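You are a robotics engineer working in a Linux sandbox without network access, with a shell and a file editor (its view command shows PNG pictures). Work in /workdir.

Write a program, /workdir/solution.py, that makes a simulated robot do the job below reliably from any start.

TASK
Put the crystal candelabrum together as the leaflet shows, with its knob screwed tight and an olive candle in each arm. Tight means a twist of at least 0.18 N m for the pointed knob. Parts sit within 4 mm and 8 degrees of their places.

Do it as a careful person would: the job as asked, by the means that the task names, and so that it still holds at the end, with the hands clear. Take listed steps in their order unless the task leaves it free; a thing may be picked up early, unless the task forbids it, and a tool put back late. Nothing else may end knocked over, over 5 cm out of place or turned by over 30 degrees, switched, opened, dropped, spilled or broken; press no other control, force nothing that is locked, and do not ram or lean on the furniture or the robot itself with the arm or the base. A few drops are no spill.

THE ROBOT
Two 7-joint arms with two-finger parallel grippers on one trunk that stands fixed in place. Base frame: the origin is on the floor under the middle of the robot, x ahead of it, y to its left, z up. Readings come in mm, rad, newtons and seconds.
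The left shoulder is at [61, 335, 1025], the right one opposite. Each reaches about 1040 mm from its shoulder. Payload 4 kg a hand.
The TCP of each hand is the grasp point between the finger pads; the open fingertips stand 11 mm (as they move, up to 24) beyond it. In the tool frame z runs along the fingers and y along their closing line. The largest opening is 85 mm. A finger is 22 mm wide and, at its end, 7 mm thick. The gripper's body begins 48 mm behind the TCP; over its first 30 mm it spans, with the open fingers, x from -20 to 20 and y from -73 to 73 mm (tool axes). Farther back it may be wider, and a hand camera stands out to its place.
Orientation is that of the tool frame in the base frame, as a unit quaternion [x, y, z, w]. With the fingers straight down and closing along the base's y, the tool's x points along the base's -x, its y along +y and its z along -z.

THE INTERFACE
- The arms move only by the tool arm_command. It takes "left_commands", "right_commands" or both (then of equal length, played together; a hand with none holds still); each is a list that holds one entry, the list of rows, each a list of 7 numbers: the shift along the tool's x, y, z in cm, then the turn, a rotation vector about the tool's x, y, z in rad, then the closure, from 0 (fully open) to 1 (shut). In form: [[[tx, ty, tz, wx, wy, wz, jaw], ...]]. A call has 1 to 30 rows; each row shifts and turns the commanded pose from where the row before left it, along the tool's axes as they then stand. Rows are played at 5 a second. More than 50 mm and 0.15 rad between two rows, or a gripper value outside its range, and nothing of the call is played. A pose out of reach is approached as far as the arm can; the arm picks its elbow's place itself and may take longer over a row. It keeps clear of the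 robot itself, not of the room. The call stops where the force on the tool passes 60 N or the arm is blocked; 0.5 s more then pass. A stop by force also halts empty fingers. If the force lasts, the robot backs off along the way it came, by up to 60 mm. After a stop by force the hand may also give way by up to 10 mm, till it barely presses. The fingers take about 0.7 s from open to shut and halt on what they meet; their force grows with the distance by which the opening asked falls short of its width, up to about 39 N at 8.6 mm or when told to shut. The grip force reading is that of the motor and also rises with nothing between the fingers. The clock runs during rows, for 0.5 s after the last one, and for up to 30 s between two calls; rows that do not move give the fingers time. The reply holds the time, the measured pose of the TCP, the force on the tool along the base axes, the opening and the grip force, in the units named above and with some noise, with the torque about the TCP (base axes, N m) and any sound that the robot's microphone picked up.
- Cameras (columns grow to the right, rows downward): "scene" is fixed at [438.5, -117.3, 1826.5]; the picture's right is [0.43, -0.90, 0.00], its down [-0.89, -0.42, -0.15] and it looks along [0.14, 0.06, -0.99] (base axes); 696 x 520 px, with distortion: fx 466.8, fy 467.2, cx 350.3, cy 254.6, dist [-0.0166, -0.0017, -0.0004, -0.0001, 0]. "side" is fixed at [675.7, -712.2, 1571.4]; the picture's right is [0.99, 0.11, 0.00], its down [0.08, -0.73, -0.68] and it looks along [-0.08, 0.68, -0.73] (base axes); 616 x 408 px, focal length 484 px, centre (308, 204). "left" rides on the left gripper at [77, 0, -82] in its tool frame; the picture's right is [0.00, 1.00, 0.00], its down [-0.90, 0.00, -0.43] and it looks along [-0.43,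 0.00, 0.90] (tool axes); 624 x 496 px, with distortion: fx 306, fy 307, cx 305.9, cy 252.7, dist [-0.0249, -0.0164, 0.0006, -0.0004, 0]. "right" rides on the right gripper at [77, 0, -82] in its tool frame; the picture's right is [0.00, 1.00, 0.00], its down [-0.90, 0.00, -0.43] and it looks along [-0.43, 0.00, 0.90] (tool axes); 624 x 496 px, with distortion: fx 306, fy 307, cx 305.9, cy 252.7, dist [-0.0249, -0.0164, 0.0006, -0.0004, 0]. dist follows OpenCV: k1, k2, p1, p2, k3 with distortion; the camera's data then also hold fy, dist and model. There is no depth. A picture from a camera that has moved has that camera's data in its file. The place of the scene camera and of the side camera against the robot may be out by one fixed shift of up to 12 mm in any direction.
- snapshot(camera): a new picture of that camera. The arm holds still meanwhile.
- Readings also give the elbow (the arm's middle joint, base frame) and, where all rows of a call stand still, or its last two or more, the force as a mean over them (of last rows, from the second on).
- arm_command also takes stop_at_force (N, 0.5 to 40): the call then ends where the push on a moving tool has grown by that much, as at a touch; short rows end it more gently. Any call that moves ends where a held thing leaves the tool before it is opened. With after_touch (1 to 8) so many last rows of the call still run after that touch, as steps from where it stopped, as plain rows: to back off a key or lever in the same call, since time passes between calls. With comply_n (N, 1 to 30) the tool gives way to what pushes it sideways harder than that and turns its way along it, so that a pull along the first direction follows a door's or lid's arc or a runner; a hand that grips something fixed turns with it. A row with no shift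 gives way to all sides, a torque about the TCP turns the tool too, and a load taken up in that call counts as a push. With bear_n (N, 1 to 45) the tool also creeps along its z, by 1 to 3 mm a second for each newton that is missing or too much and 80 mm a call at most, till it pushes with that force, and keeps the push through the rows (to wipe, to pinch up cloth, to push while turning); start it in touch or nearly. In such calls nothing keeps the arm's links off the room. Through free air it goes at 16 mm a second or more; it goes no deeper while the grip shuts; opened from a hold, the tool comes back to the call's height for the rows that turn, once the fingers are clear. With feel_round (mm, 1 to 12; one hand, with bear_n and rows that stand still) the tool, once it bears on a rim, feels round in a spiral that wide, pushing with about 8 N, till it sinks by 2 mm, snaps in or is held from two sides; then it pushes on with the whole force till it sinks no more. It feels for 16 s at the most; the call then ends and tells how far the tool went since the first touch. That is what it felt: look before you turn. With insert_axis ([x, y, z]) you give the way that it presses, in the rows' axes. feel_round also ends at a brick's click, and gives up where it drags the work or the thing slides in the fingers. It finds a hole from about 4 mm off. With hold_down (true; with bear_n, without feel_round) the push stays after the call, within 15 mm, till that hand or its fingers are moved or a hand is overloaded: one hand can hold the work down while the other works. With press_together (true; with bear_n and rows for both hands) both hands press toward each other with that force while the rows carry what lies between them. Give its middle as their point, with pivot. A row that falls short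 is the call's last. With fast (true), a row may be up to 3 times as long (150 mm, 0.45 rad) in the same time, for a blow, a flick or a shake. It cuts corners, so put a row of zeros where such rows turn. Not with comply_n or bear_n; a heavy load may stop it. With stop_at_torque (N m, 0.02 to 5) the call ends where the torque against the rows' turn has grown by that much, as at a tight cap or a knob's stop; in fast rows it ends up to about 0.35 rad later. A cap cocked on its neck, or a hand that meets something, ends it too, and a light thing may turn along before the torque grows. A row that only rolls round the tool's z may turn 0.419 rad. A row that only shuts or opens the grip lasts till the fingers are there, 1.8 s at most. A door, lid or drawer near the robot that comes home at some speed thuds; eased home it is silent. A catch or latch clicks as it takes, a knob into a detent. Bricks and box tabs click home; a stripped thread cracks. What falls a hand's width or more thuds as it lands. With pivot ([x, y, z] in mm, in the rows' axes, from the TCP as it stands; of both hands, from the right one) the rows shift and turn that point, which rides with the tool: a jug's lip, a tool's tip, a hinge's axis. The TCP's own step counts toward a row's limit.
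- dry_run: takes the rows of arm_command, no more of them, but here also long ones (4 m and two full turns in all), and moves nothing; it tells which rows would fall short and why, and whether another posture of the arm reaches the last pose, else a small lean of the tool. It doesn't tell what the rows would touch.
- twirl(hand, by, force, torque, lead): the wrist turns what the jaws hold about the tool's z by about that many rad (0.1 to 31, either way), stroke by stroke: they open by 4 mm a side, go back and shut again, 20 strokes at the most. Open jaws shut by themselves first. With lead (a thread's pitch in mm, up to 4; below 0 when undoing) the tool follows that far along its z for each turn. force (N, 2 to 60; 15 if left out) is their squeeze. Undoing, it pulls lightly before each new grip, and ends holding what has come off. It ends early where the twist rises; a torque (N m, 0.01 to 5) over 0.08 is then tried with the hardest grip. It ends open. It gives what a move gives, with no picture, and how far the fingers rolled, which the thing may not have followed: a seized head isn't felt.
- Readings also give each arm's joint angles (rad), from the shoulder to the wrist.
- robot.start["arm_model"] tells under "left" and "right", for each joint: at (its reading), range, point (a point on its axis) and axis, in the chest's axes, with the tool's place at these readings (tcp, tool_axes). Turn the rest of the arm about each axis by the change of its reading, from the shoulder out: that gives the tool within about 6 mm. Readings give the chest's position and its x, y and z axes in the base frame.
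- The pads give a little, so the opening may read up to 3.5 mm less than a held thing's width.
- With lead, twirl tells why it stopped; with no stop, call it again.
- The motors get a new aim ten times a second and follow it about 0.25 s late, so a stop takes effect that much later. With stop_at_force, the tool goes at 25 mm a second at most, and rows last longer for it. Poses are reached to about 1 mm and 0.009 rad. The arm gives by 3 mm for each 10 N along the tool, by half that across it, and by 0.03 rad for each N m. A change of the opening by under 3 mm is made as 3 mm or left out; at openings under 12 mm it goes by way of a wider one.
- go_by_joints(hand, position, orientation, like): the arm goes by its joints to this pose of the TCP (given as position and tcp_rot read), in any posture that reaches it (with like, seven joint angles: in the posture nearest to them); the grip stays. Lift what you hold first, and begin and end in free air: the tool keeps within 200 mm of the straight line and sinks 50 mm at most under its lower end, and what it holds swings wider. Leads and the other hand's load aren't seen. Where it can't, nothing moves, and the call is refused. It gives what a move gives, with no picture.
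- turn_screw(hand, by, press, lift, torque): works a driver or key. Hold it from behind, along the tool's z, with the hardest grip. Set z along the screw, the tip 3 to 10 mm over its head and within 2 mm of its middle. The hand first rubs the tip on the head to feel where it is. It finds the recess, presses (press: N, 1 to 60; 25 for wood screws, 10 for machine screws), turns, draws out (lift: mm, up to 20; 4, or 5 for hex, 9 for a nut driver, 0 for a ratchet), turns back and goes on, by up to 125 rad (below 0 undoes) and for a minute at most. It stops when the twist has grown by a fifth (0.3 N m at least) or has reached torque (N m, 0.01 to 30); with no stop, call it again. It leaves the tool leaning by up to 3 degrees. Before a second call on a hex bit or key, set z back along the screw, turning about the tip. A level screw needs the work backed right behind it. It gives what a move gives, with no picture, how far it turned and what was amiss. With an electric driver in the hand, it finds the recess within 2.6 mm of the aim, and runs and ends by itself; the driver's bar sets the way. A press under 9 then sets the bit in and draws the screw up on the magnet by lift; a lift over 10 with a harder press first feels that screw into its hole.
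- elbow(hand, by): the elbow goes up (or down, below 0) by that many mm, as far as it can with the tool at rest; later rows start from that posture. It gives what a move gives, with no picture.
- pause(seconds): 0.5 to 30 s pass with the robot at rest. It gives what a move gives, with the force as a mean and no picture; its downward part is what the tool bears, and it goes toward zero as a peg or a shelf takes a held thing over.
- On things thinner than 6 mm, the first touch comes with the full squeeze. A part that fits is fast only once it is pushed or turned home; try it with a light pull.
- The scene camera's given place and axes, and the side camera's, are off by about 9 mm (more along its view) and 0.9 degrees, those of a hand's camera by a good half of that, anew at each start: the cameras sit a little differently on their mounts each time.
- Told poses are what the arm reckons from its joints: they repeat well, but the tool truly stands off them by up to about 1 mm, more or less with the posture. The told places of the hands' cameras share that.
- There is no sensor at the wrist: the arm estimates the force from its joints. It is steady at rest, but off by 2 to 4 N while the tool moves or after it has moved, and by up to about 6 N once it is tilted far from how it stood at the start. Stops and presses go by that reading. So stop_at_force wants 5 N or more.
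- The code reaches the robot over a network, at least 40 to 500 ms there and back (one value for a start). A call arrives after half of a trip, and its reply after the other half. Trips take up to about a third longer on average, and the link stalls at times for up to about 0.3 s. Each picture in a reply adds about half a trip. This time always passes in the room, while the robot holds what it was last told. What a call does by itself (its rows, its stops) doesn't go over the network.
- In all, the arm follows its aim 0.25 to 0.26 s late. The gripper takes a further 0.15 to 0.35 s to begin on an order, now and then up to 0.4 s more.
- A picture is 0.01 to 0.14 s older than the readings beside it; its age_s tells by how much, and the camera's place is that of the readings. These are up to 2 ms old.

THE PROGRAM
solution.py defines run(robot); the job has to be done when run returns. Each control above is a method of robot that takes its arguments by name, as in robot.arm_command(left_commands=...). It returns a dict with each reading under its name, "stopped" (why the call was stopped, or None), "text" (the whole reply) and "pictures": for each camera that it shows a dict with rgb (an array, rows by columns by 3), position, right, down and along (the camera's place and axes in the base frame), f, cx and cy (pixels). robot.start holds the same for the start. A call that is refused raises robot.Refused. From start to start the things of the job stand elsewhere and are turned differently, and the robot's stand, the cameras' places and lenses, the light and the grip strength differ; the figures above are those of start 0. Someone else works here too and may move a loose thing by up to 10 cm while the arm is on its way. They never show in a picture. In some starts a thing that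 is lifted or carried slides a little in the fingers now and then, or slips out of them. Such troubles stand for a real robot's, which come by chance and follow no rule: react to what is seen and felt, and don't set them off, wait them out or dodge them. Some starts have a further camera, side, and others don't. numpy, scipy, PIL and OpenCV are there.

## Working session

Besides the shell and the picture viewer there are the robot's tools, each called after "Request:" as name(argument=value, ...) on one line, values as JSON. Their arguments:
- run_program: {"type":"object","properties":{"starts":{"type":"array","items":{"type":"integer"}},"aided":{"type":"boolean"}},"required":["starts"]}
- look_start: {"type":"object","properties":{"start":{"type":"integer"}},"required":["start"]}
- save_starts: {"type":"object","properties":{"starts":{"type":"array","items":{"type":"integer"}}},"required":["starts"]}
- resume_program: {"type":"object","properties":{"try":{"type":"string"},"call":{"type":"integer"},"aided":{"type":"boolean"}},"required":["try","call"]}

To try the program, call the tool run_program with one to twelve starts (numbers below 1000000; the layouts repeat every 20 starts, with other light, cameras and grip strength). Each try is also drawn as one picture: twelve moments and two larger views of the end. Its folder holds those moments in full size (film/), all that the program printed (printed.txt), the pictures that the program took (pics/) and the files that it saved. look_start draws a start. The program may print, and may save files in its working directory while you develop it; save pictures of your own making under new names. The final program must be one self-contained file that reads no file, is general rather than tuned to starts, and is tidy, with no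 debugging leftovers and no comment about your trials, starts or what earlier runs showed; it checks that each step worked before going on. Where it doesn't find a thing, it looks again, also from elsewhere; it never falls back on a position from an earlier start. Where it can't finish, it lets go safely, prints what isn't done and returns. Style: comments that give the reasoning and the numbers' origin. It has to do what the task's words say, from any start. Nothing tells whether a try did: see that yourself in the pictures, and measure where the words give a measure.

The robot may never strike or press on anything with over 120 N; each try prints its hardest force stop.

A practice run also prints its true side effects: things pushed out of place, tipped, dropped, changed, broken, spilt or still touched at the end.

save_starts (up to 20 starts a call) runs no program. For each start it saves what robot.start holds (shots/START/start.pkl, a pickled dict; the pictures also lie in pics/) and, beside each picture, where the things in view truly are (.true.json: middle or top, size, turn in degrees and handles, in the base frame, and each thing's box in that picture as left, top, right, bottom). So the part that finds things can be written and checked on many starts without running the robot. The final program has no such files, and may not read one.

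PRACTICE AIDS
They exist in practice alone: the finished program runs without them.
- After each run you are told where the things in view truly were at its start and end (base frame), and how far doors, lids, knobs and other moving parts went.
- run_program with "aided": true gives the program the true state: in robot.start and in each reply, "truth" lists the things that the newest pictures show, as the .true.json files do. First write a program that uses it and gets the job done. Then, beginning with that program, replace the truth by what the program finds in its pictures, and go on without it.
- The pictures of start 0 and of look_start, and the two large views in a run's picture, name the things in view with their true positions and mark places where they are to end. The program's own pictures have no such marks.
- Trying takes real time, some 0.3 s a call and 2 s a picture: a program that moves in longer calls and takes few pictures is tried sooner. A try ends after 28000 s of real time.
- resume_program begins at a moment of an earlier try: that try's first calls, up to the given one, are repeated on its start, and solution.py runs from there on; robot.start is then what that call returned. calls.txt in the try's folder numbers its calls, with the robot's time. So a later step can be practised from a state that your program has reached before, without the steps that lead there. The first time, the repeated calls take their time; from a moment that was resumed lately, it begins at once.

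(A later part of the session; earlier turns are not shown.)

```bash
cd /workdir; cat src/b_parts.py src/c_hand.py
```

```text
# ---------------------------------------------------------------- the kit
# All sizes were measured in close pictures. Each part has its origin in the middle of its underside and z along
# its axis; the base's origin lies on the mat.

def lying(height, roll=0.0, pitch=90.0):
    """The pose of a part on its side, rolled so that one pair of its flats stands upright."""
    return pose((0, 0, height), pitch=pitch) @ pose(yaw=roll)


@dataclass(eq=False)
class Grip:
    """A way to hold a part between the pads."""
    point: tuple  # what goes between the pads
    width: float  # finger gap with the part held
    opening: float  # finger gap for getting round it
    flat: float = 0.0  # direction of the closing line about the part's axis
    period: float = 180.0  # there is a like one after each such turn
    floor: float = -np.inf  # the fingertips stay above this level of the part
    endwise: bool = False  # the closing line runs along the axis instead


@dataclass(eq=False)
class Kind:
    name: str
    count: int
    shape: Shape
    colour: int
    sharpness: float  # its usual edge score in pictures; glass has the faintest edges
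    period: float  # it looks the same when turned by this much about its axis
    tilt: float  # the tool's tilt at which the camera sees best where the part goes
    travel: float  # how far it slides from first touch to its seat
    room: float  # by how much it may be off to the side and still go in
    grip: Grip  # for putting it in
    laid: np.ndarray  # its pose over the mat as it is laid out
    fallen: tuple = ()  # its other poses of rest
    spare_grips: tuple = ()  # for getting it out of a tight spot
    stand: Shape = None  # what holds it as it is laid out

    def rest(self, index):
        """One of its poses of rest, with its middle over the origin."""
        T = (self.laid, *self.fallen)[index]
        return shifted(T, -apply(T, self.shape.middle) * (1, 1, 0))


BASE = Shape([box((-55, 55), (-55, 55), (0, 18)), lathe((45, 18), (45, 19), (16, 36), sides=48),
              box((-4, 4), (-4, 4), (36, 145)), lathe((2.5, 145), (2.5, 158.5))], spacing=3)
BLOCK = Shape([lathe((17, 0), (17, 22), sides=12)])  # encloses a square wooden block at any turn
SLOT_RADIUS, CUP_RADIUS = 21.5, 65.6  # stem to slot, and tenon to cup
FLANGE, CUP_FLOOR, CUP_RIM = 46.0, 49.0, 71.0  # levels of an arm
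CUP_SOLIDS = [lathe((10.4, FLANGE), (9.5, CUP_RIM)), lathe((15, FLANGE - 2.5), (15, FLANGE - 0.5))]
CUP = Shape(CUP_SOLIDS, [circle(6.8, CUP_RIM)], spacing=1.2)

LARGE_BEAD = Kind(
    "large bead", 1, Shape([lathe((15, 0), (24, 15), (24, 37), (15, 52), sides=8)]), GLASS, sharpness=0.4,
    period=45, tilt=30, travel=122.5, room=2, grip=Grip((0, 0, 27), 44.3, 66, flat=22.5, period=45, floor=2),
    laid=pose(), fallen=(lying(22.2, 22.5),), spare_grips=(Grip((0, 0, 26), 52, 64, endwise=True),))
SMALL_BEAD = Kind(
    "small bead", 1, Shape([lathe((10.4, 0), (16.5, 10.5), (16.5, 25.5), (10.4, 36), sides=8)]), GLASS, sharpness=0.4,
    period=45, tilt=20, travel=48.5, room=2, grip=Grip((0, 0, 18), 30.3, 52, flat=22.5, period=45, floor=2),
    laid=pose(), fallen=(lying(15.2, 22.5),), spare_grips=(Grip((0, 0, 18), 36, 48, endwise=True),))
HUB = Kind(
    "hub", 1, Shape([box((-29, 29), (-11, 11), (0, 22)), box((-11, 11), (-29, 29), (0, 22))],
                    [oblong(0, 0, 4.45, 4.45, 22)] + [oblong(s * SLOT_RADIUS, 0, 4.8, 2.7, 22) for s in (-1, 1)]
                    + [oblong(0, s * SLOT_RADIUS, 2.7, 4.8, 22) for s in (-1, 1)], spacing=1.5), BRASS, sharpness=0.7,
    period=90, tilt=25, travel=70.5, room=1.5, grip=Grip((0, 0, 12), 58, 76, period=90, floor=2), laid=pose())
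KNOB = Kind(
    "knob", 1, Shape([lathe((13.5, 0), (13.5, 16), (0.4, 36), sides=12)]), BRASS, sharpness=0.55,
    period=30, tilt=0, travel=6.5, room=1, grip=Grip((0, 0, 12), 26.2, 46, flat=15, period=30, floor=2.5),
    laid=pose(), fallen=(lying(13.0, 15), lying(19.8, 15, 123)),
    spare_grips=(Grip((0, 0, 8), 26.2, 35, flat=15, period=30),))
ARM = Kind(
    "arm", 4, Shape([solid + (CUP_RADIUS, 0, 0) for solid in CUP_SOLIDS]
                    + [box((-4.3, 4.3), (-2.3, 2.3), (0, 19.3)), box((-4.4, 5.1), (-4.1, 4.1), (19.3, 25.8))]
                    + tube([(0.8, 24.2), (14.5, 29.5), (22.2, 25.6), (40, 11.5), (54.8, 11.4), (65.2, 21.8),
                            (CUP_RADIUS, 41)], 3.4), [circle(6.8, CUP_RIM) + (CUP_RADIUS, 0, 0)]), BRASS, sharpness=0.7,
    period=360, tilt=10, travel=19.3, room=1.2, grip=Grip((CUP_RADIUS, 0, 58), 20.8, 42, floor=FLANGE + 2),
    laid=pose((0, 0, 3.2), pitch=2.7),  # it sags by the play of its tenon
    fallen=tuple(pose((0, 0, 3), pitch=5.5, roll=s * 67) for s in (-1, 1)),
    spare_grips=(Grip((0, 0, 10), 8.6, 24),), stand=BLOCK)
RING = Kind(
    "ring", 4, Shape([lathe((16.6, 0), (24.3, 7.5), (24.3, 10), sides=12)], [circle(11.9, 10, 12)]), GLASS,
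    sharpness=0.33, period=30, tilt=10, travel=CUP_RIM - FLANGE, room=1.5,
    grip=Grip((0, 0, 5), 47.2, 66, flat=15, period=30, floor=1.5), laid=pose())
CANDLE = Kind(
    "candle", 4, Shape([lathe((6.5, 0), (6.5, 108), (1.8, 125), sides=48), lathe((0.7, 125), (0.7, 131), sides=8)],
                       colour=OLIVE), OLIVE, sharpness=0.4,
    period=15, tilt=12, travel=CUP_RIM - CUP_FLOOR, room=1, grip=Grip((0, 0, 85), 12.9, 36, period=30, floor=30),
    laid=pose(), fallen=(lying(6.5),), spare_grips=tuple(Grip((0, 0, z), 12.9, 26, period=30) for z in (15, 55, 95)),
    stand=BLOCK)
KINDS = (LARGE_BEAD, HUB, SMALL_BEAD, KNOB, ARM, RING, CANDLE)  # in the leaflet's order


# ---------------------------------------------------------------- moving a hand

DOWN = np.diag([-1.0, 1.0, -1.0, 1.0])
WRIST = 309.5  # from the TCP back to the middle of the wrist, in the arm's model
REACH = 722.0  # from the shoulder to the middle of the wrist: 735 mm with the elbow straight


class Mishap(Exception):
    """A step went wrong in a way that a new look and another attempt may mend."""


def tool_pose(xyz, yaw, tilt=0.0, lean=0.0):
    """Fingers down. At yaw 0 the camera is on the robot's side; a positive tilt raises it."""
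    return pose(xyz, yaw, tilt, lean) @ DOWN


def tool_angles(T):
    """Yaw, tilt and lean of a pose of the tool."""
    return np.degrees([np.arctan2(-T[1, 0], -T[0, 0]), np.arcsin(np.clip(T[2, 0], -1, 1)),
                       np.arctan2(T[2, 1], -T[2, 2])])


class Hand:
    def __init__(self, robot, side):
        self.robot, self.side, self.sign = robot, side, 1 if side == "left" else -1
        self.shoulder = np.add(robot.start["chest position"], (61, 335 * self.sign, 0))
        self.offset = np.zeros(3)  # makes both arms' readings agree at the base; they differ by a millimetre or two
        self.read(robot.start)
        self.asked_gap = FULL_GAP
        self.mount = self.told_mount = inverse(self.at) @ camera_pose(robot.start["pictures"][side])
        self.calibrated = False

    def read(self, reply):
        def own(name):
            return reply[f"{self.side}_{name}"]

        self.at = pose(own("position") + self.offset)
        self.at[:3, :3] = Rotation.from_quat(own("tcp_rot")).as_matrix()
        self.gap, self.torque = own("finger_gap"), np.array(own("wrist_torque"))
        # The last joint turns by less than a full circle, so its reading tells which way round the hand is wound.
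        forearm = heading(self.at[:3, 3] - WRIST * self.at[:3, 2] - own("elbow"))
        self.winding = forearm + self.sign * (180 - np.degrees(own("joint angles")[6]))
        return reply["stopped"]

    def look(self):
        view = View(self, self.robot.snapshot(camera=self.side)["pictures"][self.side])
        self.at = view.tool.copy()  # the camera's axes are told more finely than the tool's
        return view

    def extension(self, T):
        return np.linalg.norm(T[:3, 3] - WRIST * T[:3, 2] - self.shoulder)

    def mid_yaw(self, T):
        """The yaw at which the last joint is in the middle of its range, near this pose."""
        return heading(T[:3, 3] - WRIST * T[:3, 2] - self.shoulder) + self.sign * 175

    def angles(self, T):
        """Yaw, tilt and lean, with the yaw counted the way that the last joint can get there."""
        yaw, tilt, lean = tool_angles(T)
        middle = self.winding if T is self.at else self.mid_yaw(T)
        return np.array([middle + wrap(yaw - middle), tilt, lean])

    def strain(self, T):
        """0 for a pose that is easy to take, more near the arm's limits, and infinite beyond them."""
        reach, twist = self.extension(T), abs(self.angles(T)[0] - self.mid_yaw(T))
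        if reach > REACH or twist > 155:
            return np.inf
        across = -self.sign * T[1, 3]  # far over on the other side it comes near the parked hand
        return 3 * (ramp(reach, REACH - 35, REACH) + ramp(twist, 125, 155) + ramp(across, 100, 220))

    def eased(self, T):
        """The pose, leaning toward the shoulder as far as it takes to keep the wrist within reach."""
        axis = np.cross(UP, self.shoulder - T[:3, 3])
        nudge = about(T[:3, 3], step([0, 0, 0, *0.5 * axis / np.linalg.norm(axis)]))
        for _ in range(30):
            if self.extension(T) < REACH + 4:
                break
            T = nudge @ T
        return T

    def between(self, start, end, stride, turn=8.0):
        """Poses that lead from start to end in steps of about so many mm and degrees."""
        a, b = (np.r_[T[:3, 3], self.angles(T)] for T in (start, end))
        if abs(wrap(b[3] - a[3])) < 10:  # a small correction never goes the long way round
            b[3] = a[3] + wrap(b[3] - a[3])
        count = int(np.ceil(max(np.linalg.norm(b[:3] - a[:3]) / stride, np.linalg.norm(b[3:] - a[3:]) / turn, 1)))
        return [self.eased(tool_pose(q[:3], *q[3:])) for q in np.linspace(a, b, count + 1)[1:]]

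    def rows(self, poses, longest=1.0):
        """Rows from the measured pose through these poses. A row may be 50 mm and 0.15 rad long."""
        rows, closure = [], float(np.clip(1 - self.asked_gap / FULL_GAP, 0, 1))
        for change in (inverse(a) @ b for a, b in zip([self.at] + poses, poses)):
            shift, turn = change[:3, 3], Rotation.from_matrix(change[:3, :3]).as_rotvec()
            count = 1 + int(max(np.linalg.norm(shift) / 49, np.linalg.norm(turn) / 0.148) / longest)
            for k in range(count):
                turned_shift = Rotation.from_rotvec(-turn * k / count).apply(shift)
                rows.append([*(np.r_[turned_shift / 10, turn] / count).tolist(), closure])
        return rows

    def play(self, poses, **options):
        """Goes through the poses; returns why the robot stopped on the way, if it did."""
        rows = self.rows(poses)
        for i in range(0, len(rows), 30):
            stopped = self.read(self.robot.arm_command(**{f"{self.side}_commands": [rows[i:i + 30]]}, **options))
            if stopped:
                return stopped
        return None

    def move(self, *corners, stride=45.0):
        """Goes through free air by way of these poses. A row of rest at each keeps the arm from cutting the corner."""
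        for _ in range(2):
            poses = []
            for start, end in zip((self.at, *corners), corners):
                poses += self.between(start, end, stride)
                poses.append(poses[-1])
            stopped = self.play(poses + poses[-1:])
            error = inverse(poses[-1]) @ self.at
            distance = np.linalg.norm(error[:3, 3])
            if not stopped and distance < 5 and np.trace(error[:3, :3]) > 2.995:  # 4 degrees
                return
            if stopped or distance > 30:
                break
            corners = corners[-1:]
        raise Mishap(stopped or f"the {self.side} hand fell short of its aim by {distance:.0f} mm")

    def can_pass(self, corners):
        poses = [T for a, b in zip((self.at, *corners), corners) for T in self.between(a, b, 200, 50)]
        rows = self.rows(poses, longest=np.inf)[:30]
        return "short" not in self.robot.dry_run(**{f"{self.side}_commands": [rows]})["text"]

    def push(self, poses, force):
        """Goes through the poses; tells whether a touch with this force ended the way."""
        stopped = self.play(poses, stop_at_force=force)
        if stopped and "left the tool" in stopped:
            raise Mishap(stopped)
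        return bool(stopped)

    def feel(self, axis):
        """Presses along the axis and feels round for the way in."""
        self.play([self.at] * 2, bear_n=8, feel_round=3, insert_axis=(axis @ self.at[:3, :3]).tolist())

    def set_gap(self, gap):
        self.asked_gap = gap
        self.play([self.at])
        self.play([self.at])

    def holds(self, grip):
        return self.asked_gap == 0 and abs(self.gap - grip.width) < 3.5
```

```bash
cd /workdir; cat src/d_find.py src/e_plan.py
```

```text
# ---------------------------------------------------------------- finding things

CELL = 3.0  # mm, of the grids on which things are searched
USUAL_FILL = {BRASS: 0.55, OLIVE: 0.43, GLASS: 0.28}  # what a part's pattern scores on the part itself
LEVELS = np.arange(3.0, 125, 7)  # heights over the mat at which colours are collected


@dataclass(eq=False)
class Thing:
    kind: Kind
    at: np.ndarray
    score: float = 1.0  # how clearly it was seen; 1 is usual

    @property
    def middle(self):
        return apply(self.at, self.kind.shape.middle)

    @property
    def solid(self):
        return self.kind.shape, self.at

    @property
    def on_stand(self):
        return self.kind.stand is not None and self.at[2, 2] > 0.8


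def colour_grid(views, points):
    """The colours at these points in space, averaged over the pictures that show them."""
    total, seen = 0, 0
    for view in views:
        uv = view.project(points)
        total = total + np.concatenate([sample(view.colours[..., :3], uv), sample(view.colours[..., 3:], uv)], -1)
        seen = seen + sample(view.free, uv)
    return total / np.maximum(seen, min(2, len(views)))[..., None]


def turned(pattern, yaw):
    middle = (len(pattern) - 1) / 2
    return cv2.warpAffine(pattern, cv2.getRotationMatrix2D((middle, middle), yaw, 1), pattern.shape)


def correlate(layers, patterns, yaw):
    return sum(cv2.filter2D(layer, -1, turned(pattern, yaw), borderType=cv2.BORDER_CONSTANT)
               for layer, pattern in zip(layers, patterns))


def find_base(views):
    """The rough pose of the base: a brass disc on a pale square on blue, at the height where all pictures agree."""
    xs, ys, offsets = np.arange(350, 1000, 5.0), np.arange(-550, 550, 5.0), np.arange(-100, 101, 5.0)
    cells = lattice(offsets, offsets)
    radius, side = np.linalg.norm(cells, axis=2), abs(cells).max(axis=2)
    patterns = [(m / m.sum() / 3).astype(np.float32) for m in (radius < 44, (radius > 47) & (side < 55),
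                                                               (side > 57) & (side < 70))]
    best = 0.6, None  # the leaflet's drawings and the like reach 0.45
    for z in np.arange(600, 950, 5.0):
        colours = colour_grid(views, lattice(xs, ys, [z])[:, :, 0])
        for yaw in range(-45, 45, 10):
            score = correlate([colours[..., c] for c in (BRASS, PALE, BLUE)], patterns, yaw)
            i, j = np.unravel_index(score.argmax(), score.shape)
            if score[i, j] > best[0]:
                best = score[i, j], pose((xs[i], ys[j], z - 18), yaw)
    return best[1]


@cache
def patterns_of(kind, rest):
    """For each of LEVELS that the part reaches: plus where it is, minus in a shell round it."""
    T = kind.rest(rest)
    corners = apply(T, kind.shape.corners)
    cells = np.ceil((np.linalg.norm(corners[:, :2], axis=1).max() + 10) / CELL)
    offsets = np.arange(-cells, cells + 1) * CELL
    points = lattice(offsets, offsets, LEVELS[LEVELS < corners[:, 2].max() + 1])
    depth = kind.shape.depth(apply(inverse(T), points.reshape(-1, 3))).reshape(points.shape[:3])
    inside, shell = depth > -2, (depth < -4) & (depth > -10)
    if kind is RING:  # only its rim shows
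        radius = np.linalg.norm(points[..., :2], axis=-1)
        inside, shell = abs(radius - 21) < 4.5, abs(radius - 31) < 3.5
    inside, shell = (m / np.maximum(m.sum(axis=(0, 1)), 8) for m in (inside, shell))  # thin levels count as well
    return (inside / inside.sum() - shell / shell.sum()).astype(np.float32).transpose(2, 0, 1)


def edge_scores(views, shape, T, behind=(), shifts=np.zeros((1, 3))):
    """How well the pictures show the shape's edges when it stands at T plus each of these small shifts."""
    total, count = np.zeros(len(shifts)), 0
    middle = apply(T, shape.middle)
    for view in views:
        _, uv, normals, weight = view.edges(shape, inverse(view.camera) @ T, behind)
        moves = view.project(middle + shifts) - view.project(middle)
        if len(uv):
            total += view.edge_match(uv + moves[:, None], normals, shape.colour) @ weight
            count += weight.sum()
    return total / max(count, 30)


def refine(views, shape, T, spread, frame, behind=()):
    """The pose near T at which the shape fits the pictures. It may shift along and turn about the frame's axes."""
    def moved(x):
        return frame @ step(x) @ inverse(frame) @ T

    items = [(v, shape, lambda x, to=inverse(v.camera): to @ moved(x), behind, True) for v in views]
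    return moved(fit_edges(items, spread, (4, 3, 2, 2)))


def locate(views, shape, T, within, turn, spread, behind=()):
    """The shape's pose and edge score in the pictures, looked for within so many mm and degrees of T."""
    offsets = np.arange(-within, within + 0.1, 1.5)
    shifts = lattice(offsets, offsets, [0.0]).reshape(-1, 3)
    best = -np.inf, T
    for yaw in np.linspace(-turn, turn, 1 + 2 * int(np.ceil(turn / 5))):
        trial = about(apply(T, shape.middle), pose(yaw=yaw)) @ T
        scores = edge_scores(views, shape, trial, behind, shifts)
        if scores.max() > best[0]:
            best = scores.max(), shifted(trial, shifts[scores.argmax()])
    T = refine(views, shape, best[1], spread, pose(T[:3, 3]), behind)
    return T, edge_scores(views, shape, T, behind)[0]


def locate_loose(views, kind, T, behind=(), within=6):
    """A loose part near T. One that lies on its side may rest on something, and a candle may lean in its block."""
    fallen = T[2, 2] < 0.8
    lean = 2.0 if fallen or kind is CANDLE else 0.0
    turn = 8 if fallen or kind.period > 45 else 0 if kind is CANDLE else kind.period / 2
    at, score = locate(views, kind.shape, T, within, turn, [2, 2, 2 * fallen, lean, lean, 3 * bool(turn)], behind)
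    return Thing(kind, at, score / kind.sharpness)


def calibrate(hand, views, base):
    """Fits the camera's mount and the base's pose together to pictures of the base from several sides.

    The told mount is off by up to 13 mm and 1 degree. A second round adds the finger pads, in the pictures where
    the light falls on their sides; that ties the camera to the fingertips within about 0.3 mm."""
    for reaches in ((16, 12, 8, 5, 3), (8, 5, 3, 2, 2)):
        def mount(x, start=hand.mount):
            return start @ step(x[:6])

        def standing(x, start=base):
            return start @ step([*x[6:9], 0, 0, x[9]])

        items = [(v, BASE, lambda x, v=v: inverse(v.tool @ mount(x)) @ standing(x), (), True) for v in views]
        if hand.calibrated:
            items += [(v, PadSides(v.gap), lambda x: inverse(mount(x)), (), False)
                      for v in views if tool_angles(v.tool)[1] > 15]
        x = fit_edges(items, [5, 5, 8, 1, 1, 1, 10, 10, 10, 5], reaches)
        hand.mount, base, hand.calibrated = mount(x), standing(x), True
        for view in views:
            view.forget()
    if edge_scores(views, BASE, base)[0] < 0.55:  # a good fit scores 0.8
        raise Mishap(f"the {hand.side} camera's pictures of the base do not agree")
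    return base


def find_mat(views, base):
    """The outline of the blue mat on which the base stands."""
    offsets = np.arange(-600, 600, 5.0)
    cells = lattice(base[0, 3] + offsets, base[1, 3] + offsets, [base[2, 3]])[:, :, 0]
    labels, _ = ndimage.label(colour_grid(views, cells)[..., BLUE] > 0.45)
    near = labels[(np.linalg.norm(cells - base[:3, 3], axis=2) < 130) & (labels > 0)]
    points = cells[labels == np.bincount(near).argmax()][:, :2]
    return points[ConvexHull(points).vertices]


def closest(views, point, count):
    """The nearest pictures that show this point."""
    showing = [v for v in views if sample(v.free, v.project(point)[None])[0] > 0.5]
    return sorted(showing, key=lambda v: np.linalg.norm(v.camera[:3, 3] - point))[:count]


def overlap(shape, T, others):
    """Whether a good part of the shape lies inside the others, given as (shape, pose)."""
    points = apply(T, shape.filling)
    inside = np.zeros(len(points), bool)
    for other, at in others:
        if np.linalg.norm(at[:2, 3] - T[:2, 3]) < 200:
            inside |= other.depth(apply(inverse(at), points)) > -1
    return inside.mean() > 0.2


class Search:
    """Looks for loose parts in an area of the table, given as a convex outline."""

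    def __init__(self, views, outline, level):
        self.views, self.level = views, level
        low, high = outline.min(axis=0), outline.max(axis=0)
        self.xs, self.ys = (np.arange(a - 60, b + 60, CELL) for a, b in zip(low, high))
        self.grid = colour_grid(views, lattice(self.xs, self.ys, level + LEVELS))
        self.area = np.zeros(self.grid.shape[:2], np.uint8)
        cv2.fillConvexPoly(self.area, ((outline - low + 60) / CELL)[:, ::-1].round().astype(np.int32), 1)

    def candidates(self, kind, rest, count):
        """Poses at which the part's colour fills its shape best."""
        T = kind.rest(rest)
        yaws = np.arange(0, 360 if rest else kind.period if kind.period > 45 else 1, 10)
        if rest and kind in (LARGE_BEAD, SMALL_BEAD):  # either end may be the top: take the one nearer to the robot
            yaws = np.arange(90, 270, 10)
        layers = np.ascontiguousarray(self.grid[..., kind.colour].transpose(2, 0, 1))
        scores = np.array([correlate(layers, patterns_of(kind, rest), yaw) for yaw in yaws])
        best = scores.max(axis=0) * self.area
        peaks = np.argwhere((best == cv2.dilate(best, disc(4))) & (best > 0.08))
        for i, j in sorted(peaks, key=lambda p: -best[tuple(p)])[:count]:
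            yield best[i, j], pose((self.xs[i], self.ys[j], self.level), yaws[scores[:, i, j].argmax()]) @ T

    def find(self, wanted, taken, stands, fallen):
        """Loose parts, as many of each kind as wanted at most, and the stands: those known and any more.

        The best matches are taken first, and no other may overlap them or what is taken already. Parts on stands
        come before the rest, so that their wooden blocks are not mistaken for brass."""
        found, stands = [], list(stands)
        for kind in (k for k in wanted if wanted[k]):
            others = taken if kind.stand else taken + stands
            for rest in range(1 + len(kind.fallen) * fallen):
                trials = [c for c in self.candidates(kind, rest, 30) if not overlap(kind.shape, c[1], others)]
                for filled, T in trials[:wanted[kind] + 5]:
                    views = closest(self.views, apply(T, kind.shape.middle), 4)
                    if len(views) > 1:  # one picture alone doesn't tell how far away a thing is
                        found.append(locate_loose(views, kind, T))
                        found[-1].score *= filled / USUAL_FILL[kind.colour]
        things = []
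        for thing in sorted(found, key=lambda t: (not (t.on_stand and t.score > 0.7), -t.score)):
            others = taken + [t.solid for t in things] + ([] if thing.on_stand else stands)
            if (thing.score > 0.45 and sum(t.kind is thing.kind for t in things) < wanted[thing.kind]
                    and not overlap(*thing.solid, others)):
                things.append(thing)
                stand = thing.kind.stand, pose((*thing.at[:2, 3], self.level))
                if thing.on_stand and not overlap(*stand, stands):
                    stands.append(stand)
        return things, stands


# ---------------------------------------------------------------- planning

HOVER = 25.0  # mm between a carried part and what it goes onto, till a picture has shown whether it has slid


class Relief:
    """A map of how high things stand on the table. The hand comes and goes from straight above, so this is all that
    it needs to keep clear of them."""

    CORNER, PITCH, SIZE = np.array([200.0, -700.0]), 2.0, (500, 700)

    def __init__(self, solids, level, mat):
        heights = np.zeros(self.SIZE, np.float32)
        pieces = [apply(at, solid) for shape, at in solids for solid in shape.solids]
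        for piece in sorted(pieces, key=lambda p: p[:, 2].max()):
            cv2.fillConvexPoly(heights, cv2.convexHull(self.cells(piece)[:, ::-1].copy()), piece[:, 2].max() - level)
        # The leaflet leans back from just behind the mat.
        behind = self.CORNER[0] + self.PITCH * np.arange(self.SIZE[0]) - mat[:, 0].max() - 15
        heights = np.maximum(heights, np.clip(2.5 * behind, 0, 350)[:, None].astype(np.float32))
        self.widened = {margin: level + cv2.dilate(heights + (heights > 0) * np.float32(min(margin / 2, 5)),
                                                   disc(margin / self.PITCH)) for margin in (2, 8, 14, 22)}

    def cells(self, points):
        cells = ((points[:, :2] - self.CORNER) / self.PITCH).round().astype(np.int32)
        return np.clip(cells, 0, np.array(self.SIZE, np.int32) - 1)

    def lift(self, points, margin):
        """How far the points would have to rise to be clear of everything, with this margin to the sides."""
        return (self.widened[margin][tuple(self.cells(points).T)] - points[:, 2]).max()

    def crowding(self, T, grip):
        """0 where the hand has room to open and shut for the grip, more where it is tight, infinite where it hits."""
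        points = apply(T, np.vstack([gripper_points(grip.opening), gripper_points(grip.width)]))
        return next((cost for margin, cost in ((14, 0), (8, 1.5), (2, 6)) if self.lift(points, margin) < -0.5), np.inf)

    def route(self, hand, start, end, load=None):
        """The corners of a way up, across and down. The load is given as points in the tool's axes."""
        points = np.vstack([gripper_points(FULL_GAP)[::2], gripper_points(CANDLE.grip.width)[::2]]
                           + ([] if load is None else [load]))
        height = max(T[2, 3] + self.lift(apply(T, points), 22) for T in [start] + hand.between(start, end, 20, 12))
        height += 10 if load is None else 22  # a load may slide down in the fingers
        return [shifted(T, (height - T[2, 3]) * UP) for T in (start, end) if T[2, 3] < height - 3] + [end]


def closing(grip, yaw, tilt):
    """The tool's pose in the part's axes, with the TCP on the grip's point."""
    return pose(grip.point, grip.flat + 90, roll=90 * grip.endwise) @ tool_pose((0, 0, 0), yaw, tilt)


def grasp_of(at, grip, yaw, tilt, ground):
    """The tool's pose in the axes of a part at `at`: the part 12 mm beyond the TCP, near the end of the pads, but with
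    the fingertips no lower than the grip allows and 1.5 mm over the ground at least."""
    tips = box((-11, 11), (-grip.width / 2 - 7, grip.width / 2 + 7), [fingertip(grip.width)])
    grasp = closing(grip, yaw, tilt) @ pose((0, 0, -12))
    grasp = shifted(grasp, UP * max(0, grip.floor - apply(grasp, tips)[:, 2].min()))
    return shifted(grasp, at[2, :3] * max(0, ground + 1.5 - apply(at @ grasp, tips)[:, 2].min()))


def is_upright(T):
    """Whether the fingers point downward, within 52 degrees, and stand side by side, within 15."""
    return T[2, 2] < -0.61 and abs(T[2, 1]) < 0.27


@dataclass(eq=False)
class Plan:
    hand: Hand
    thing: Thing
    grip: Grip
    grasp: np.ndarray  # the tool's pose in the part's axes
    turn: np.ndarray  # which of its like-looking turns the part gets at its place

    @property
    def pick(self):
        return self.thing.at @ self.grasp


def plans(bench, things, seat, fitting=True):
    """Ways to bring one of the things to the seat, the easiest first. If it is not for fitting, the seat is on the mat.

    Each is a hand, a pair of the part's faces, a tilt about the closing line, and a turn by some periods."""
    kind = things[0].kind
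    grips = (kind.grip,) + (() if fitting else kind.spare_grips)
    rise, turns = (kind.travel + HOVER, np.arange(0, 360, kind.period)) if fitting else (HOVER, [0])
    queue, order = [], itertools.count()
    relief = bench.relief(things[0] if len(things) == 1 else None)

    @cache
    def cost_at_seat(hand, grip, yaw, tilt):
        T = seat @ grasp_of(seat, grip, yaw, tilt, bench.level)
        cost = hand.strain(T) + hand.strain(shifted(T, rise * UP)) if is_upright(T) else np.inf
        if cost == np.inf:
            return cost
        lean = tool_angles(T)[1]
        if fitting and kind is CANDLE and lean > 22:  # the camera would see the candle end-on
            cost += 30
        if fitting and kind is KNOB and abs(lean) > 1:  # it would have to be taken anew for screwing
            cost += 6
        return cost + ((lean - kind.tilt) / 10) ** 2 + relief.crowding(T, grip)

    for thing, grip in itertools.product(things, grips):
        for yaw, tilt in itertools.product(np.arange(0, 360, grip.period), np.arange(-180, 180, 5)):
            if not is_upright(thing.at @ closing(grip, yaw, tilt)):
                continue
            grasp = grasp_of(thing.at, grip, yaw, tilt, bench.level)
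            pick = thing.at @ grasp
            for hand in bench.hands:
                cost = (hand.strain(pick) + hand.strain(shifted(pick, 100 * UP)) + 2 * (hand is not bench.busy)
                        + 10 * abs(pick[2, 1]) + 3 * (grip is not kind.grip))
                for turn in turns if cost < np.inf else ():
                    total = cost + cost_at_seat(hand, grip, (yaw + turn) % 360, tilt)
                    if total < np.inf:
                        plan = Plan(hand, thing, grip, grasp, pose(yaw=turn))
                        yaws = [hand.angles(T)[0] for T in (hand.at, pick, seat @ plan.turn @ grasp)]
                        heapq.heappush(queue, (total + np.abs(np.diff(yaws)).sum() / 150, next(order), False, plan))
    crowding = {}
    while queue:
        cost, _, complete, plan = heapq.heappop(queue)
        if complete:
            yield plan
            continue
        if id(plan.grasp) not in crowding:
            crowding[id(plan.grasp)] = bench.relief(plan.thing).crowding(plan.pick, plan.grip)
        if crowding[id(plan.grasp)] < np.inf:
            heapq.heappush(queue, (cost + crowding[id(plan.grasp)], next(order), True, plan))
```

```bash
cd /workdir; cat src/f_bench.py; sed -n 1,215p src/g_job.py
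```

```text
# ---------------------------------------------------------------- what is where

# Poses for looking, for the left hand; the right hand's mirror them. x, y, z, yaw, tilt.
FIRST_LOOKS = ((520, 200, 1060, 180, 30), (560, 130, 1100, 150, 45), (480, 340, 1060, 200, 20))  # from the robot
ROUND_BASE = ((15, 210, 255, 270, -20), (0, 150, 215, 225, 0), (85, 250, 255, 160, 25), (-5, 200, 255, 90, 25))
# From the middle of the mat's near edge. Together these show every spot of the hand's half three times or more.
OVER_MAT = ((-20, 110, 255, 170, 25), (-20, 300, 255, 185, 25), (150, 320, 245, 200, 10), (140, 150, 245, 165, 12))
VARIATIONS = ((0, 0, 0, 0, 0), (-25, 45, 15, 20, 0), (25, -35, -10, -20, 5), (-10, 15, 50, 0, -5))  # for further looks
PARKED = (400, 400, 1060, 100, 10)


def mirrored(hand, x, y, z, yaw, tilt):
    return tool_pose((x, hand.sign * y, z), hand.sign * yaw, tilt)


class Bench:
    """The two hands, and what they know of the things on the table."""

    def __init__(self, robot):
        self.hands = [Hand(robot, "right"), Hand(robot, "left")]
        self.busy = None  # the hand that is over the table
        self.base = self.mat = self.level = None
        self.loose, self.placed, self.stands, self.views = [], [], [], []
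        self.variations = itertools.cycle(VARIATIONS)
        self.reliefs = {}

    def solids(self, without=None):
        return [(BASE, self.base)] + self.stands + [t.solid for t in self.loose + self.placed if t is not without]

    def relief(self, without=None):
        solids = self.solids(without)
        key = b"".join(at.tobytes() for _, at in solids)
        if key not in self.reliefs:
            self.reliefs = dict(list(self.reliefs.items())[-6:]) | {key: Relief(solids, self.level, self.mat)}
        return self.reliefs[key]

    def travel(self, hand, to, load=None):
        hand.move(*([to] if self.mat is None else self.relief().route(hand, hand.at, to, load)))

    def use(self, hand):
        """Gets the other hand out of this one's way."""
        for other in self.hands:
            parked = mirrored(other, *PARKED)
            if other is not hand and np.linalg.norm(other.at[:3, 3] - parked[:3, 3]) > 20:
                self.travel(other, parked)
        self.busy = hand

    def look_from(self, hand, places, variation, origin):
        """Pictures from those of the places that the hand can get to."""
        self.use(hand)
        hand.asked_gap, views = FULL_GAP, []
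        poses = [shifted(mirrored(hand, *np.add(place, variation)), origin) for place in places]
        first, last, now = (hand.angles(T)[0] for T in (poses[0], poses[-1], hand.at))
        for T in poses[::1 if abs(first - now) < abs(last - now) else -1]:
            if self.mat is not None:
                T = shifted(T, UP * max(0, self.relief().lift(apply(T, gripper_points(FULL_GAP)), 22) + 12))
            way = [T] if self.mat is None else self.relief().route(hand, hand.at, T)
            if hand.can_pass(way):
                hand.move(*way)
                views.append(hand.look())
        return views

    def explore(self):
        """Finds the base, calibrates both cameras on it, and finds the mat and the parts."""
        for place in FIRST_LOOKS:
            for hand in self.hands:
                hand.move(mirrored(hand, *place))
                self.views.append(hand.look())
            self.base = find_base(self.views[-4:])
            if self.base is not None:
                break
        else:
            raise Mishap("the base is nowhere to be seen")
        seen = []
        for hand in self.hands:
            for variation in VARIATIONS:
                self.views += self.look_from(hand, ROUND_BASE, variation, self.base[:3, 3])
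                try:
                    seen.append(calibrate(hand, [v for v in self.views if v.hand is hand], self.base))
                    break
                except Mishap:
                    hand.mount, hand.calibrated = hand.told_mount, False
                    if variation == VARIATIONS[-1]:
                        raise
        yaws = [heading(T[:, 0]) for T in seen]
        self.base = pose((seen[0][:3, 3] + seen[1][:3, 3]) / 2, yaws[0] + wrap(yaws[1] - yaws[0], 90) / 2)
        for hand, T in zip(self.hands, seen):
            hand.offset = self.base[:3, 3] - T[:3, 3]
            hand.at = shifted(hand.at, hand.offset)
        for view in self.views:
            view.tool = shifted(view.tool, view.hand.offset)
        self.level, self.mat = self.base[2, 3], find_mat(self.views, self.base)
        self.take_stock(fallen=False)
        if any(self.missing(kind) for kind in KINDS):
            self.survey()

    def missing(self, kind):
        return kind.count - sum(t.kind is kind for t in self.loose + self.placed)

    def take_stock(self, fallen):
        """Keeps the loose parts that still show where they were, and searches the mat for all others."""
        seen = [locate_loose(closest(self.views, t.middle, 4), t.kind, t.at, self.solids(t)) for t in self.loose]
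        self.loose = [thing for thing in seen if thing.score > 0.7]
        found, self.stands = Search(self.views, self.mat, self.level).find(
            {kind: self.missing(kind) for kind in KINDS},
            [(BASE, self.base)] + [t.solid for t in self.placed + self.loose], self.stands, fallen)
        self.loose += found

    def survey(self):
        """Looks at the whole mat again, from other places than the last time."""
        variation, origin = next(self.variations), (self.mat[:, 0].min(), self.base[1, 3], self.level)
        hands = sorted(self.hands, key=lambda hand: hand is not self.busy)
        self.views = [view for hand in hands for view in self.look_from(hand, OVER_MAT, variation, origin)]
        self.take_stock(fallen=True)


# ---------------------------------------------------------------- moving one part

@dataclass(eq=False)
class Guide:
    """What the camera sees of a place: the base, the hub or a cup."""
    shape: Shape
    at: np.ndarray
    play: float  # mm by which it may stand off
    twist: float = 0.0  # and degrees


@dataclass(eq=False)
class Slot:
    kind: Kind
    guide: Guide
    offset: np.ndarray  # the seated part's pose in the guide's axes

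    @property
    def seat(self):
        return self.guide.at @ self.offset


class Carry:
    """One part on its way from the table to its place."""

    ATTEMPTS = 8

    def __init__(self, bench, plan):
        self.bench, self.plan = bench, plan
        self.hand, self.thing, self.kind, self.grip = plan.hand, plan.thing, plan.thing.kind, plan.grip
        self.held = inverse(plan.grasp)  # the part's pose in the tool's axes
        self.taken_at = None  # the tool's pose as the fingers closed
        self.clearest = 0.0  # the best edge score that the part has had in the fingers

    @property
    def part(self):
        return self.hand.at @ self.held

    @property
    def load(self):
        return apply(self.held, self.kind.shape.points)

    @property
    def slid(self):
        """How much lower the part is thought to hang than when it was taken."""
        return (self.hand.at @ inverse(self.plan.grasp) - self.part)[2, 3]

    @property
    def away(self):
        """The level direction from the camera to the part."""
        return pose(yaw=tool_angles(self.hand.at)[0])[:3, 0]

    def tool_over(self, seat, height):
        return seat @ pose((0, 0, height)) @ self.plan.turn @ inverse(self.held)

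    def over_thing(self):
        """Where the hand stops for a last look, with the fingers still clear of the part."""
        top = apply(self.thing.at, self.kind.shape.corners)[:, 2].max()
        return shifted(self.plan.pick, UP * max(50, top + 35 - self.plan.pick[2, 3]))

    def is_possible(self, seat):
        """Asks the robot whether the arm can go the whole way."""
        hand, relief, pick = self.hand, self.bench.relief(self.thing), self.plan.pick
        self.bench.use(hand)
        return hand.can_pass(self.bench.relief().route(hand, hand.at, self.over_thing()) + [pick]
                             + relief.route(hand, pick, self.tool_over(seat, -4), self.load))

    def take(self):
        hand, thing, kind, grip = self.hand, self.thing, self.kind, self.grip
        hand.asked_gap = grip.opening
        self.bench.travel(hand, self.over_thing())
        view, others = hand.look(), self.bench.solids(thing)
        seen = locate_loose([view], kind, thing.at, others)
        if seen.score < 0.85:  # it may have been nudged, so that only some of its edges fit
            seen = max(seen, locate_loose([view], kind, thing.at, others, within=24), key=lambda t: t.score)
        if seen.score < 0.55 or np.linalg.norm(seen.middle - thing.middle) > 8:
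            self.bench.loose.remove(thing)
            raise Mishap(f"the {kind.name} is not where it was")
        thing.at = seen.at
        pick = self.plan.pick
        if hand.push(hand.between(hand.at, pick, 5), 15) and hand.at[2, 3] > pick[2, 3] + 3:
            raise Mishap(f"the fingers met something on their way to the {kind.name}")
        self.taken_at = hand.at
        hand.set_gap(0)
        if not hand.holds(grip):
            raise Mishap(f"the fingers closed to {hand.gap} mm, which is not the {kind.name}")
        # The pads centre the part between them and square it; along them it stays as it was seen.
        off = apply(inverse(self.taken_at) @ thing.at, grip.point) - apply(self.held, grip.point)
        self.held = shifted(self.held, off * (1, 0, 1))
        self.bench.loose.remove(thing)
        hand.move(shifted(hand.at, 24 * UP), stride=8)  # gently off its pin or out of its block

    def sight_part(self, view):
        """Measures how the part sits in the fingers, and returns how well it shows there.

        It may have slid down or pitched between the pads, and an arm may have turned on its round cup; but the
        picture has to speak for that, the more clearly the larger it is. A slide of under 8 mm looks just like a
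        shift along the pads; that is left to the first touch."""
        if not self.hand.holds(self.grip):
            raise Mishap(f"the {self.kind.name} is no longer in the fingers")
        shape, swivels = self.kind.shape, self.kind is ARM
        frame = pose(apply(self.part, self.grip.point), tool_angles(self.hand.at)[0])
        along = np.arange(-2, 2.1, 0.5)[:, None] * frame[:3, 0]

        def tried(slide, pitch, yaw):
            T = frame @ pose((0, 0, -slide), yaw, pitch) @ inverse(frame) @ self.part
            merit = edge_scores([view], shape, T, shifts=along) - 0.03 * np.linalg.norm(along, axis=1)
            doubt = 0.15 * bool(slide) + 0.03 * abs(pitch) + 0.005 * abs(yaw)
            return merit.max() - doubt, shifted(T, along[merit.argmax()])

        best = [0, 0, 0]
        choices = np.r_[0, 8:HOVER:2, -self.slid * (self.slid > 3)], np.arange(-4, 5), np.arange(-7, 8) * swivels
        for i in (0, 1, 2, 0, 1):
            best = max(([*best[:i], value, *best[i + 1:]] for value in set(choices[i])), key=lambda c: tried(*c)[0])
        spread = [0.5, 0.3, 1.0 if best[0] else 0.3, 0.3, 1.0, 1.5 if swivels else 0.3]
        self.held = inverse(self.hand.at) @ refine([view], shape, tried(*best)[1], spread, frame)
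        return edge_scores([view], shape, self.part)[0]

    def sight_guide(self, view, guide):
        """Measures where the guide stands. Taken from the same picture as the part, both share the camera's errors."""
        behind = [t.solid for t in self.bench.placed if not overlap(guide.shape, guide.at, [t.solid])]
        at, score = locate([view], guide.shape, guide.at, guide.play, guide.twist, [1, 1, 0, 0, 0, guide.twist / 2],
                           behind + [(self.kind.shape, self.part)])
        if score > 0.25:
            guide.at = at

    def height_over(self, seat):
        return apply(inverse(seat), self.part[:3, 3])[2]

    def approach(self, T):
        """Comes down to this pose of the tool; tells whether it got there without a touch.

        The joints lag by about 0.5 mm. So it goes in steps, all the same way and each from the pose as read, and the
        last only shifts the tool, so that the part's underside is right even if the tool's turn is not quite."""
        hand = self.hand

        def error():
            return (T @ self.held - self.part)[:3, 3]

        for _ in range(2):
            for above in (8, 3, 0):
                aim = shifted(T, above * UP) if above else shifted(hand.at, error())
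                if hand.push(hand.between(hand.at, aim, 4 if above < 8 else 6) + [aim], 10):
                    return False
            if np.linalg.norm(error()[:2]) < 0.45:
                break
        return True

    def lower(self, seat, force, end):
        """Slides the part down toward its seat till it touches; slowly where a touch is likely."""
        mouth, height, poses = self.kind.travel, self.height_over(seat), [self.hand.at]
        while height > end:
            stride = 1.0 if height > mouth - 3 else 2.0 if height < 9 else 5.0
            height -= stride
            poses.append(shifted(poses[-1], -stride * seat[:3, 2]))
        return len(poses) > 1 and self.hand.push(poses[1:], force)

    def settle(self, seat):
        """Lowers the part as far as it goes. A stop well inside may be mere friction, and gets a firmer push.

        The arm gives by about a millimetre for each newton, so the way has to end far below the seat."""
        for force in (6, 6, 10):
            self.lower(seat, force, end=-14)
            if not 2.5 < self.height_over(seat) < self.kind.travel - 6:
                return

    def is_in(self, seat):
        """Whether the part has stopped at its seat, or at least well inside even if it has not slid at all."""
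        height = self.height_over(seat)
        return self.hand.holds(self.grip) and -8 < height < max(3, min(0.6 * self.kind.travel, 15) - self.slid)

    def lookout(self, seat, attempt):
        """Where the hand stops to look at the part and its place. Rings and candles stop beside their cup, as they
        would hide its mouth. Each new attempt has another background, lest an edge in it mislead twice."""
        T = self.tool_over(seat, self.kind.travel + HOVER)
        T = shifted(T, {RING: 32, CANDLE: 16}.get(self.kind, 0) * pose(yaw=tool_angles(T)[0])[:3, 0])
        T = shifted(T, 12 * (attempt > 0) * pose(yaw=tool_angles(T)[0] + 40 + 100 * attempt)[:3, 0])
        points = np.vstack([gripper_points(self.grip.width), self.load])
        return shifted(T, UP * max(0, self.bench.relief().lift(apply(T, points), 2) + 15))

    def aim(self, seat, attempt):
        """Twice the seat itself. After that the sighting is evidently off, and the attempts go round it."""
        return seat if attempt < 2 else shifted(seat, 1.3 * self.kind.room * pose(yaw=137.5 * attempt)[:3, 0])

    def enter(self, slot, attempt):
        seat = self.aim(slot.seat, attempt)
        if self.approach(self.tool_over(seat, self.kind.travel + 3)):
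            self.settle(seat)
            # Feeling round suits the firm stem only: it drags loose arms along, and twists rings in the fingers.
            if slot.guide.shape is BASE and self.height_over(seat) > 3 and (attempt or self.kind is KNOB):
                self.hand.feel(-seat[:3, 2])
                if self.height_over(seat) > 3:
                    self.settle(seat)

    def insert(self, slot):
        hand, kind = self.hand, self.kind
        self.bench.travel(hand, self.lookout(slot.seat, 0), self.load)
        for attempt in range(self.ATTEMPTS):
            view = hand.look()
            clarity = self.sight_part(view)
            self.clearest = max(clarity, self.clearest)
            if clarity < 0.5 * self.clearest:
                raise Mishap(f"the {kind.name} has twisted in the fingers")
            self.sight_guide(view, slot.guide)
            self.enter(slot, attempt)
            if self.is_in(slot.seat):
                return
            early = self.height_over(slot.seat) - kind.travel
            if early > 2:  # it has touched too soon, so it hangs that much lower than it seemed to
                self.held = inverse(hand.at) @ shifted(self.part, -min(early, 15) * UP)
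            hand.move(shifted(hand.at, (kind.travel + 8 - self.height_over(slot.seat)) * slot.seat[:3, 2]),
                      self.lookout(slot.seat, attempt + 1), stride=10)
        raise Mishap(f"the {kind.name} does not go into its place")
```

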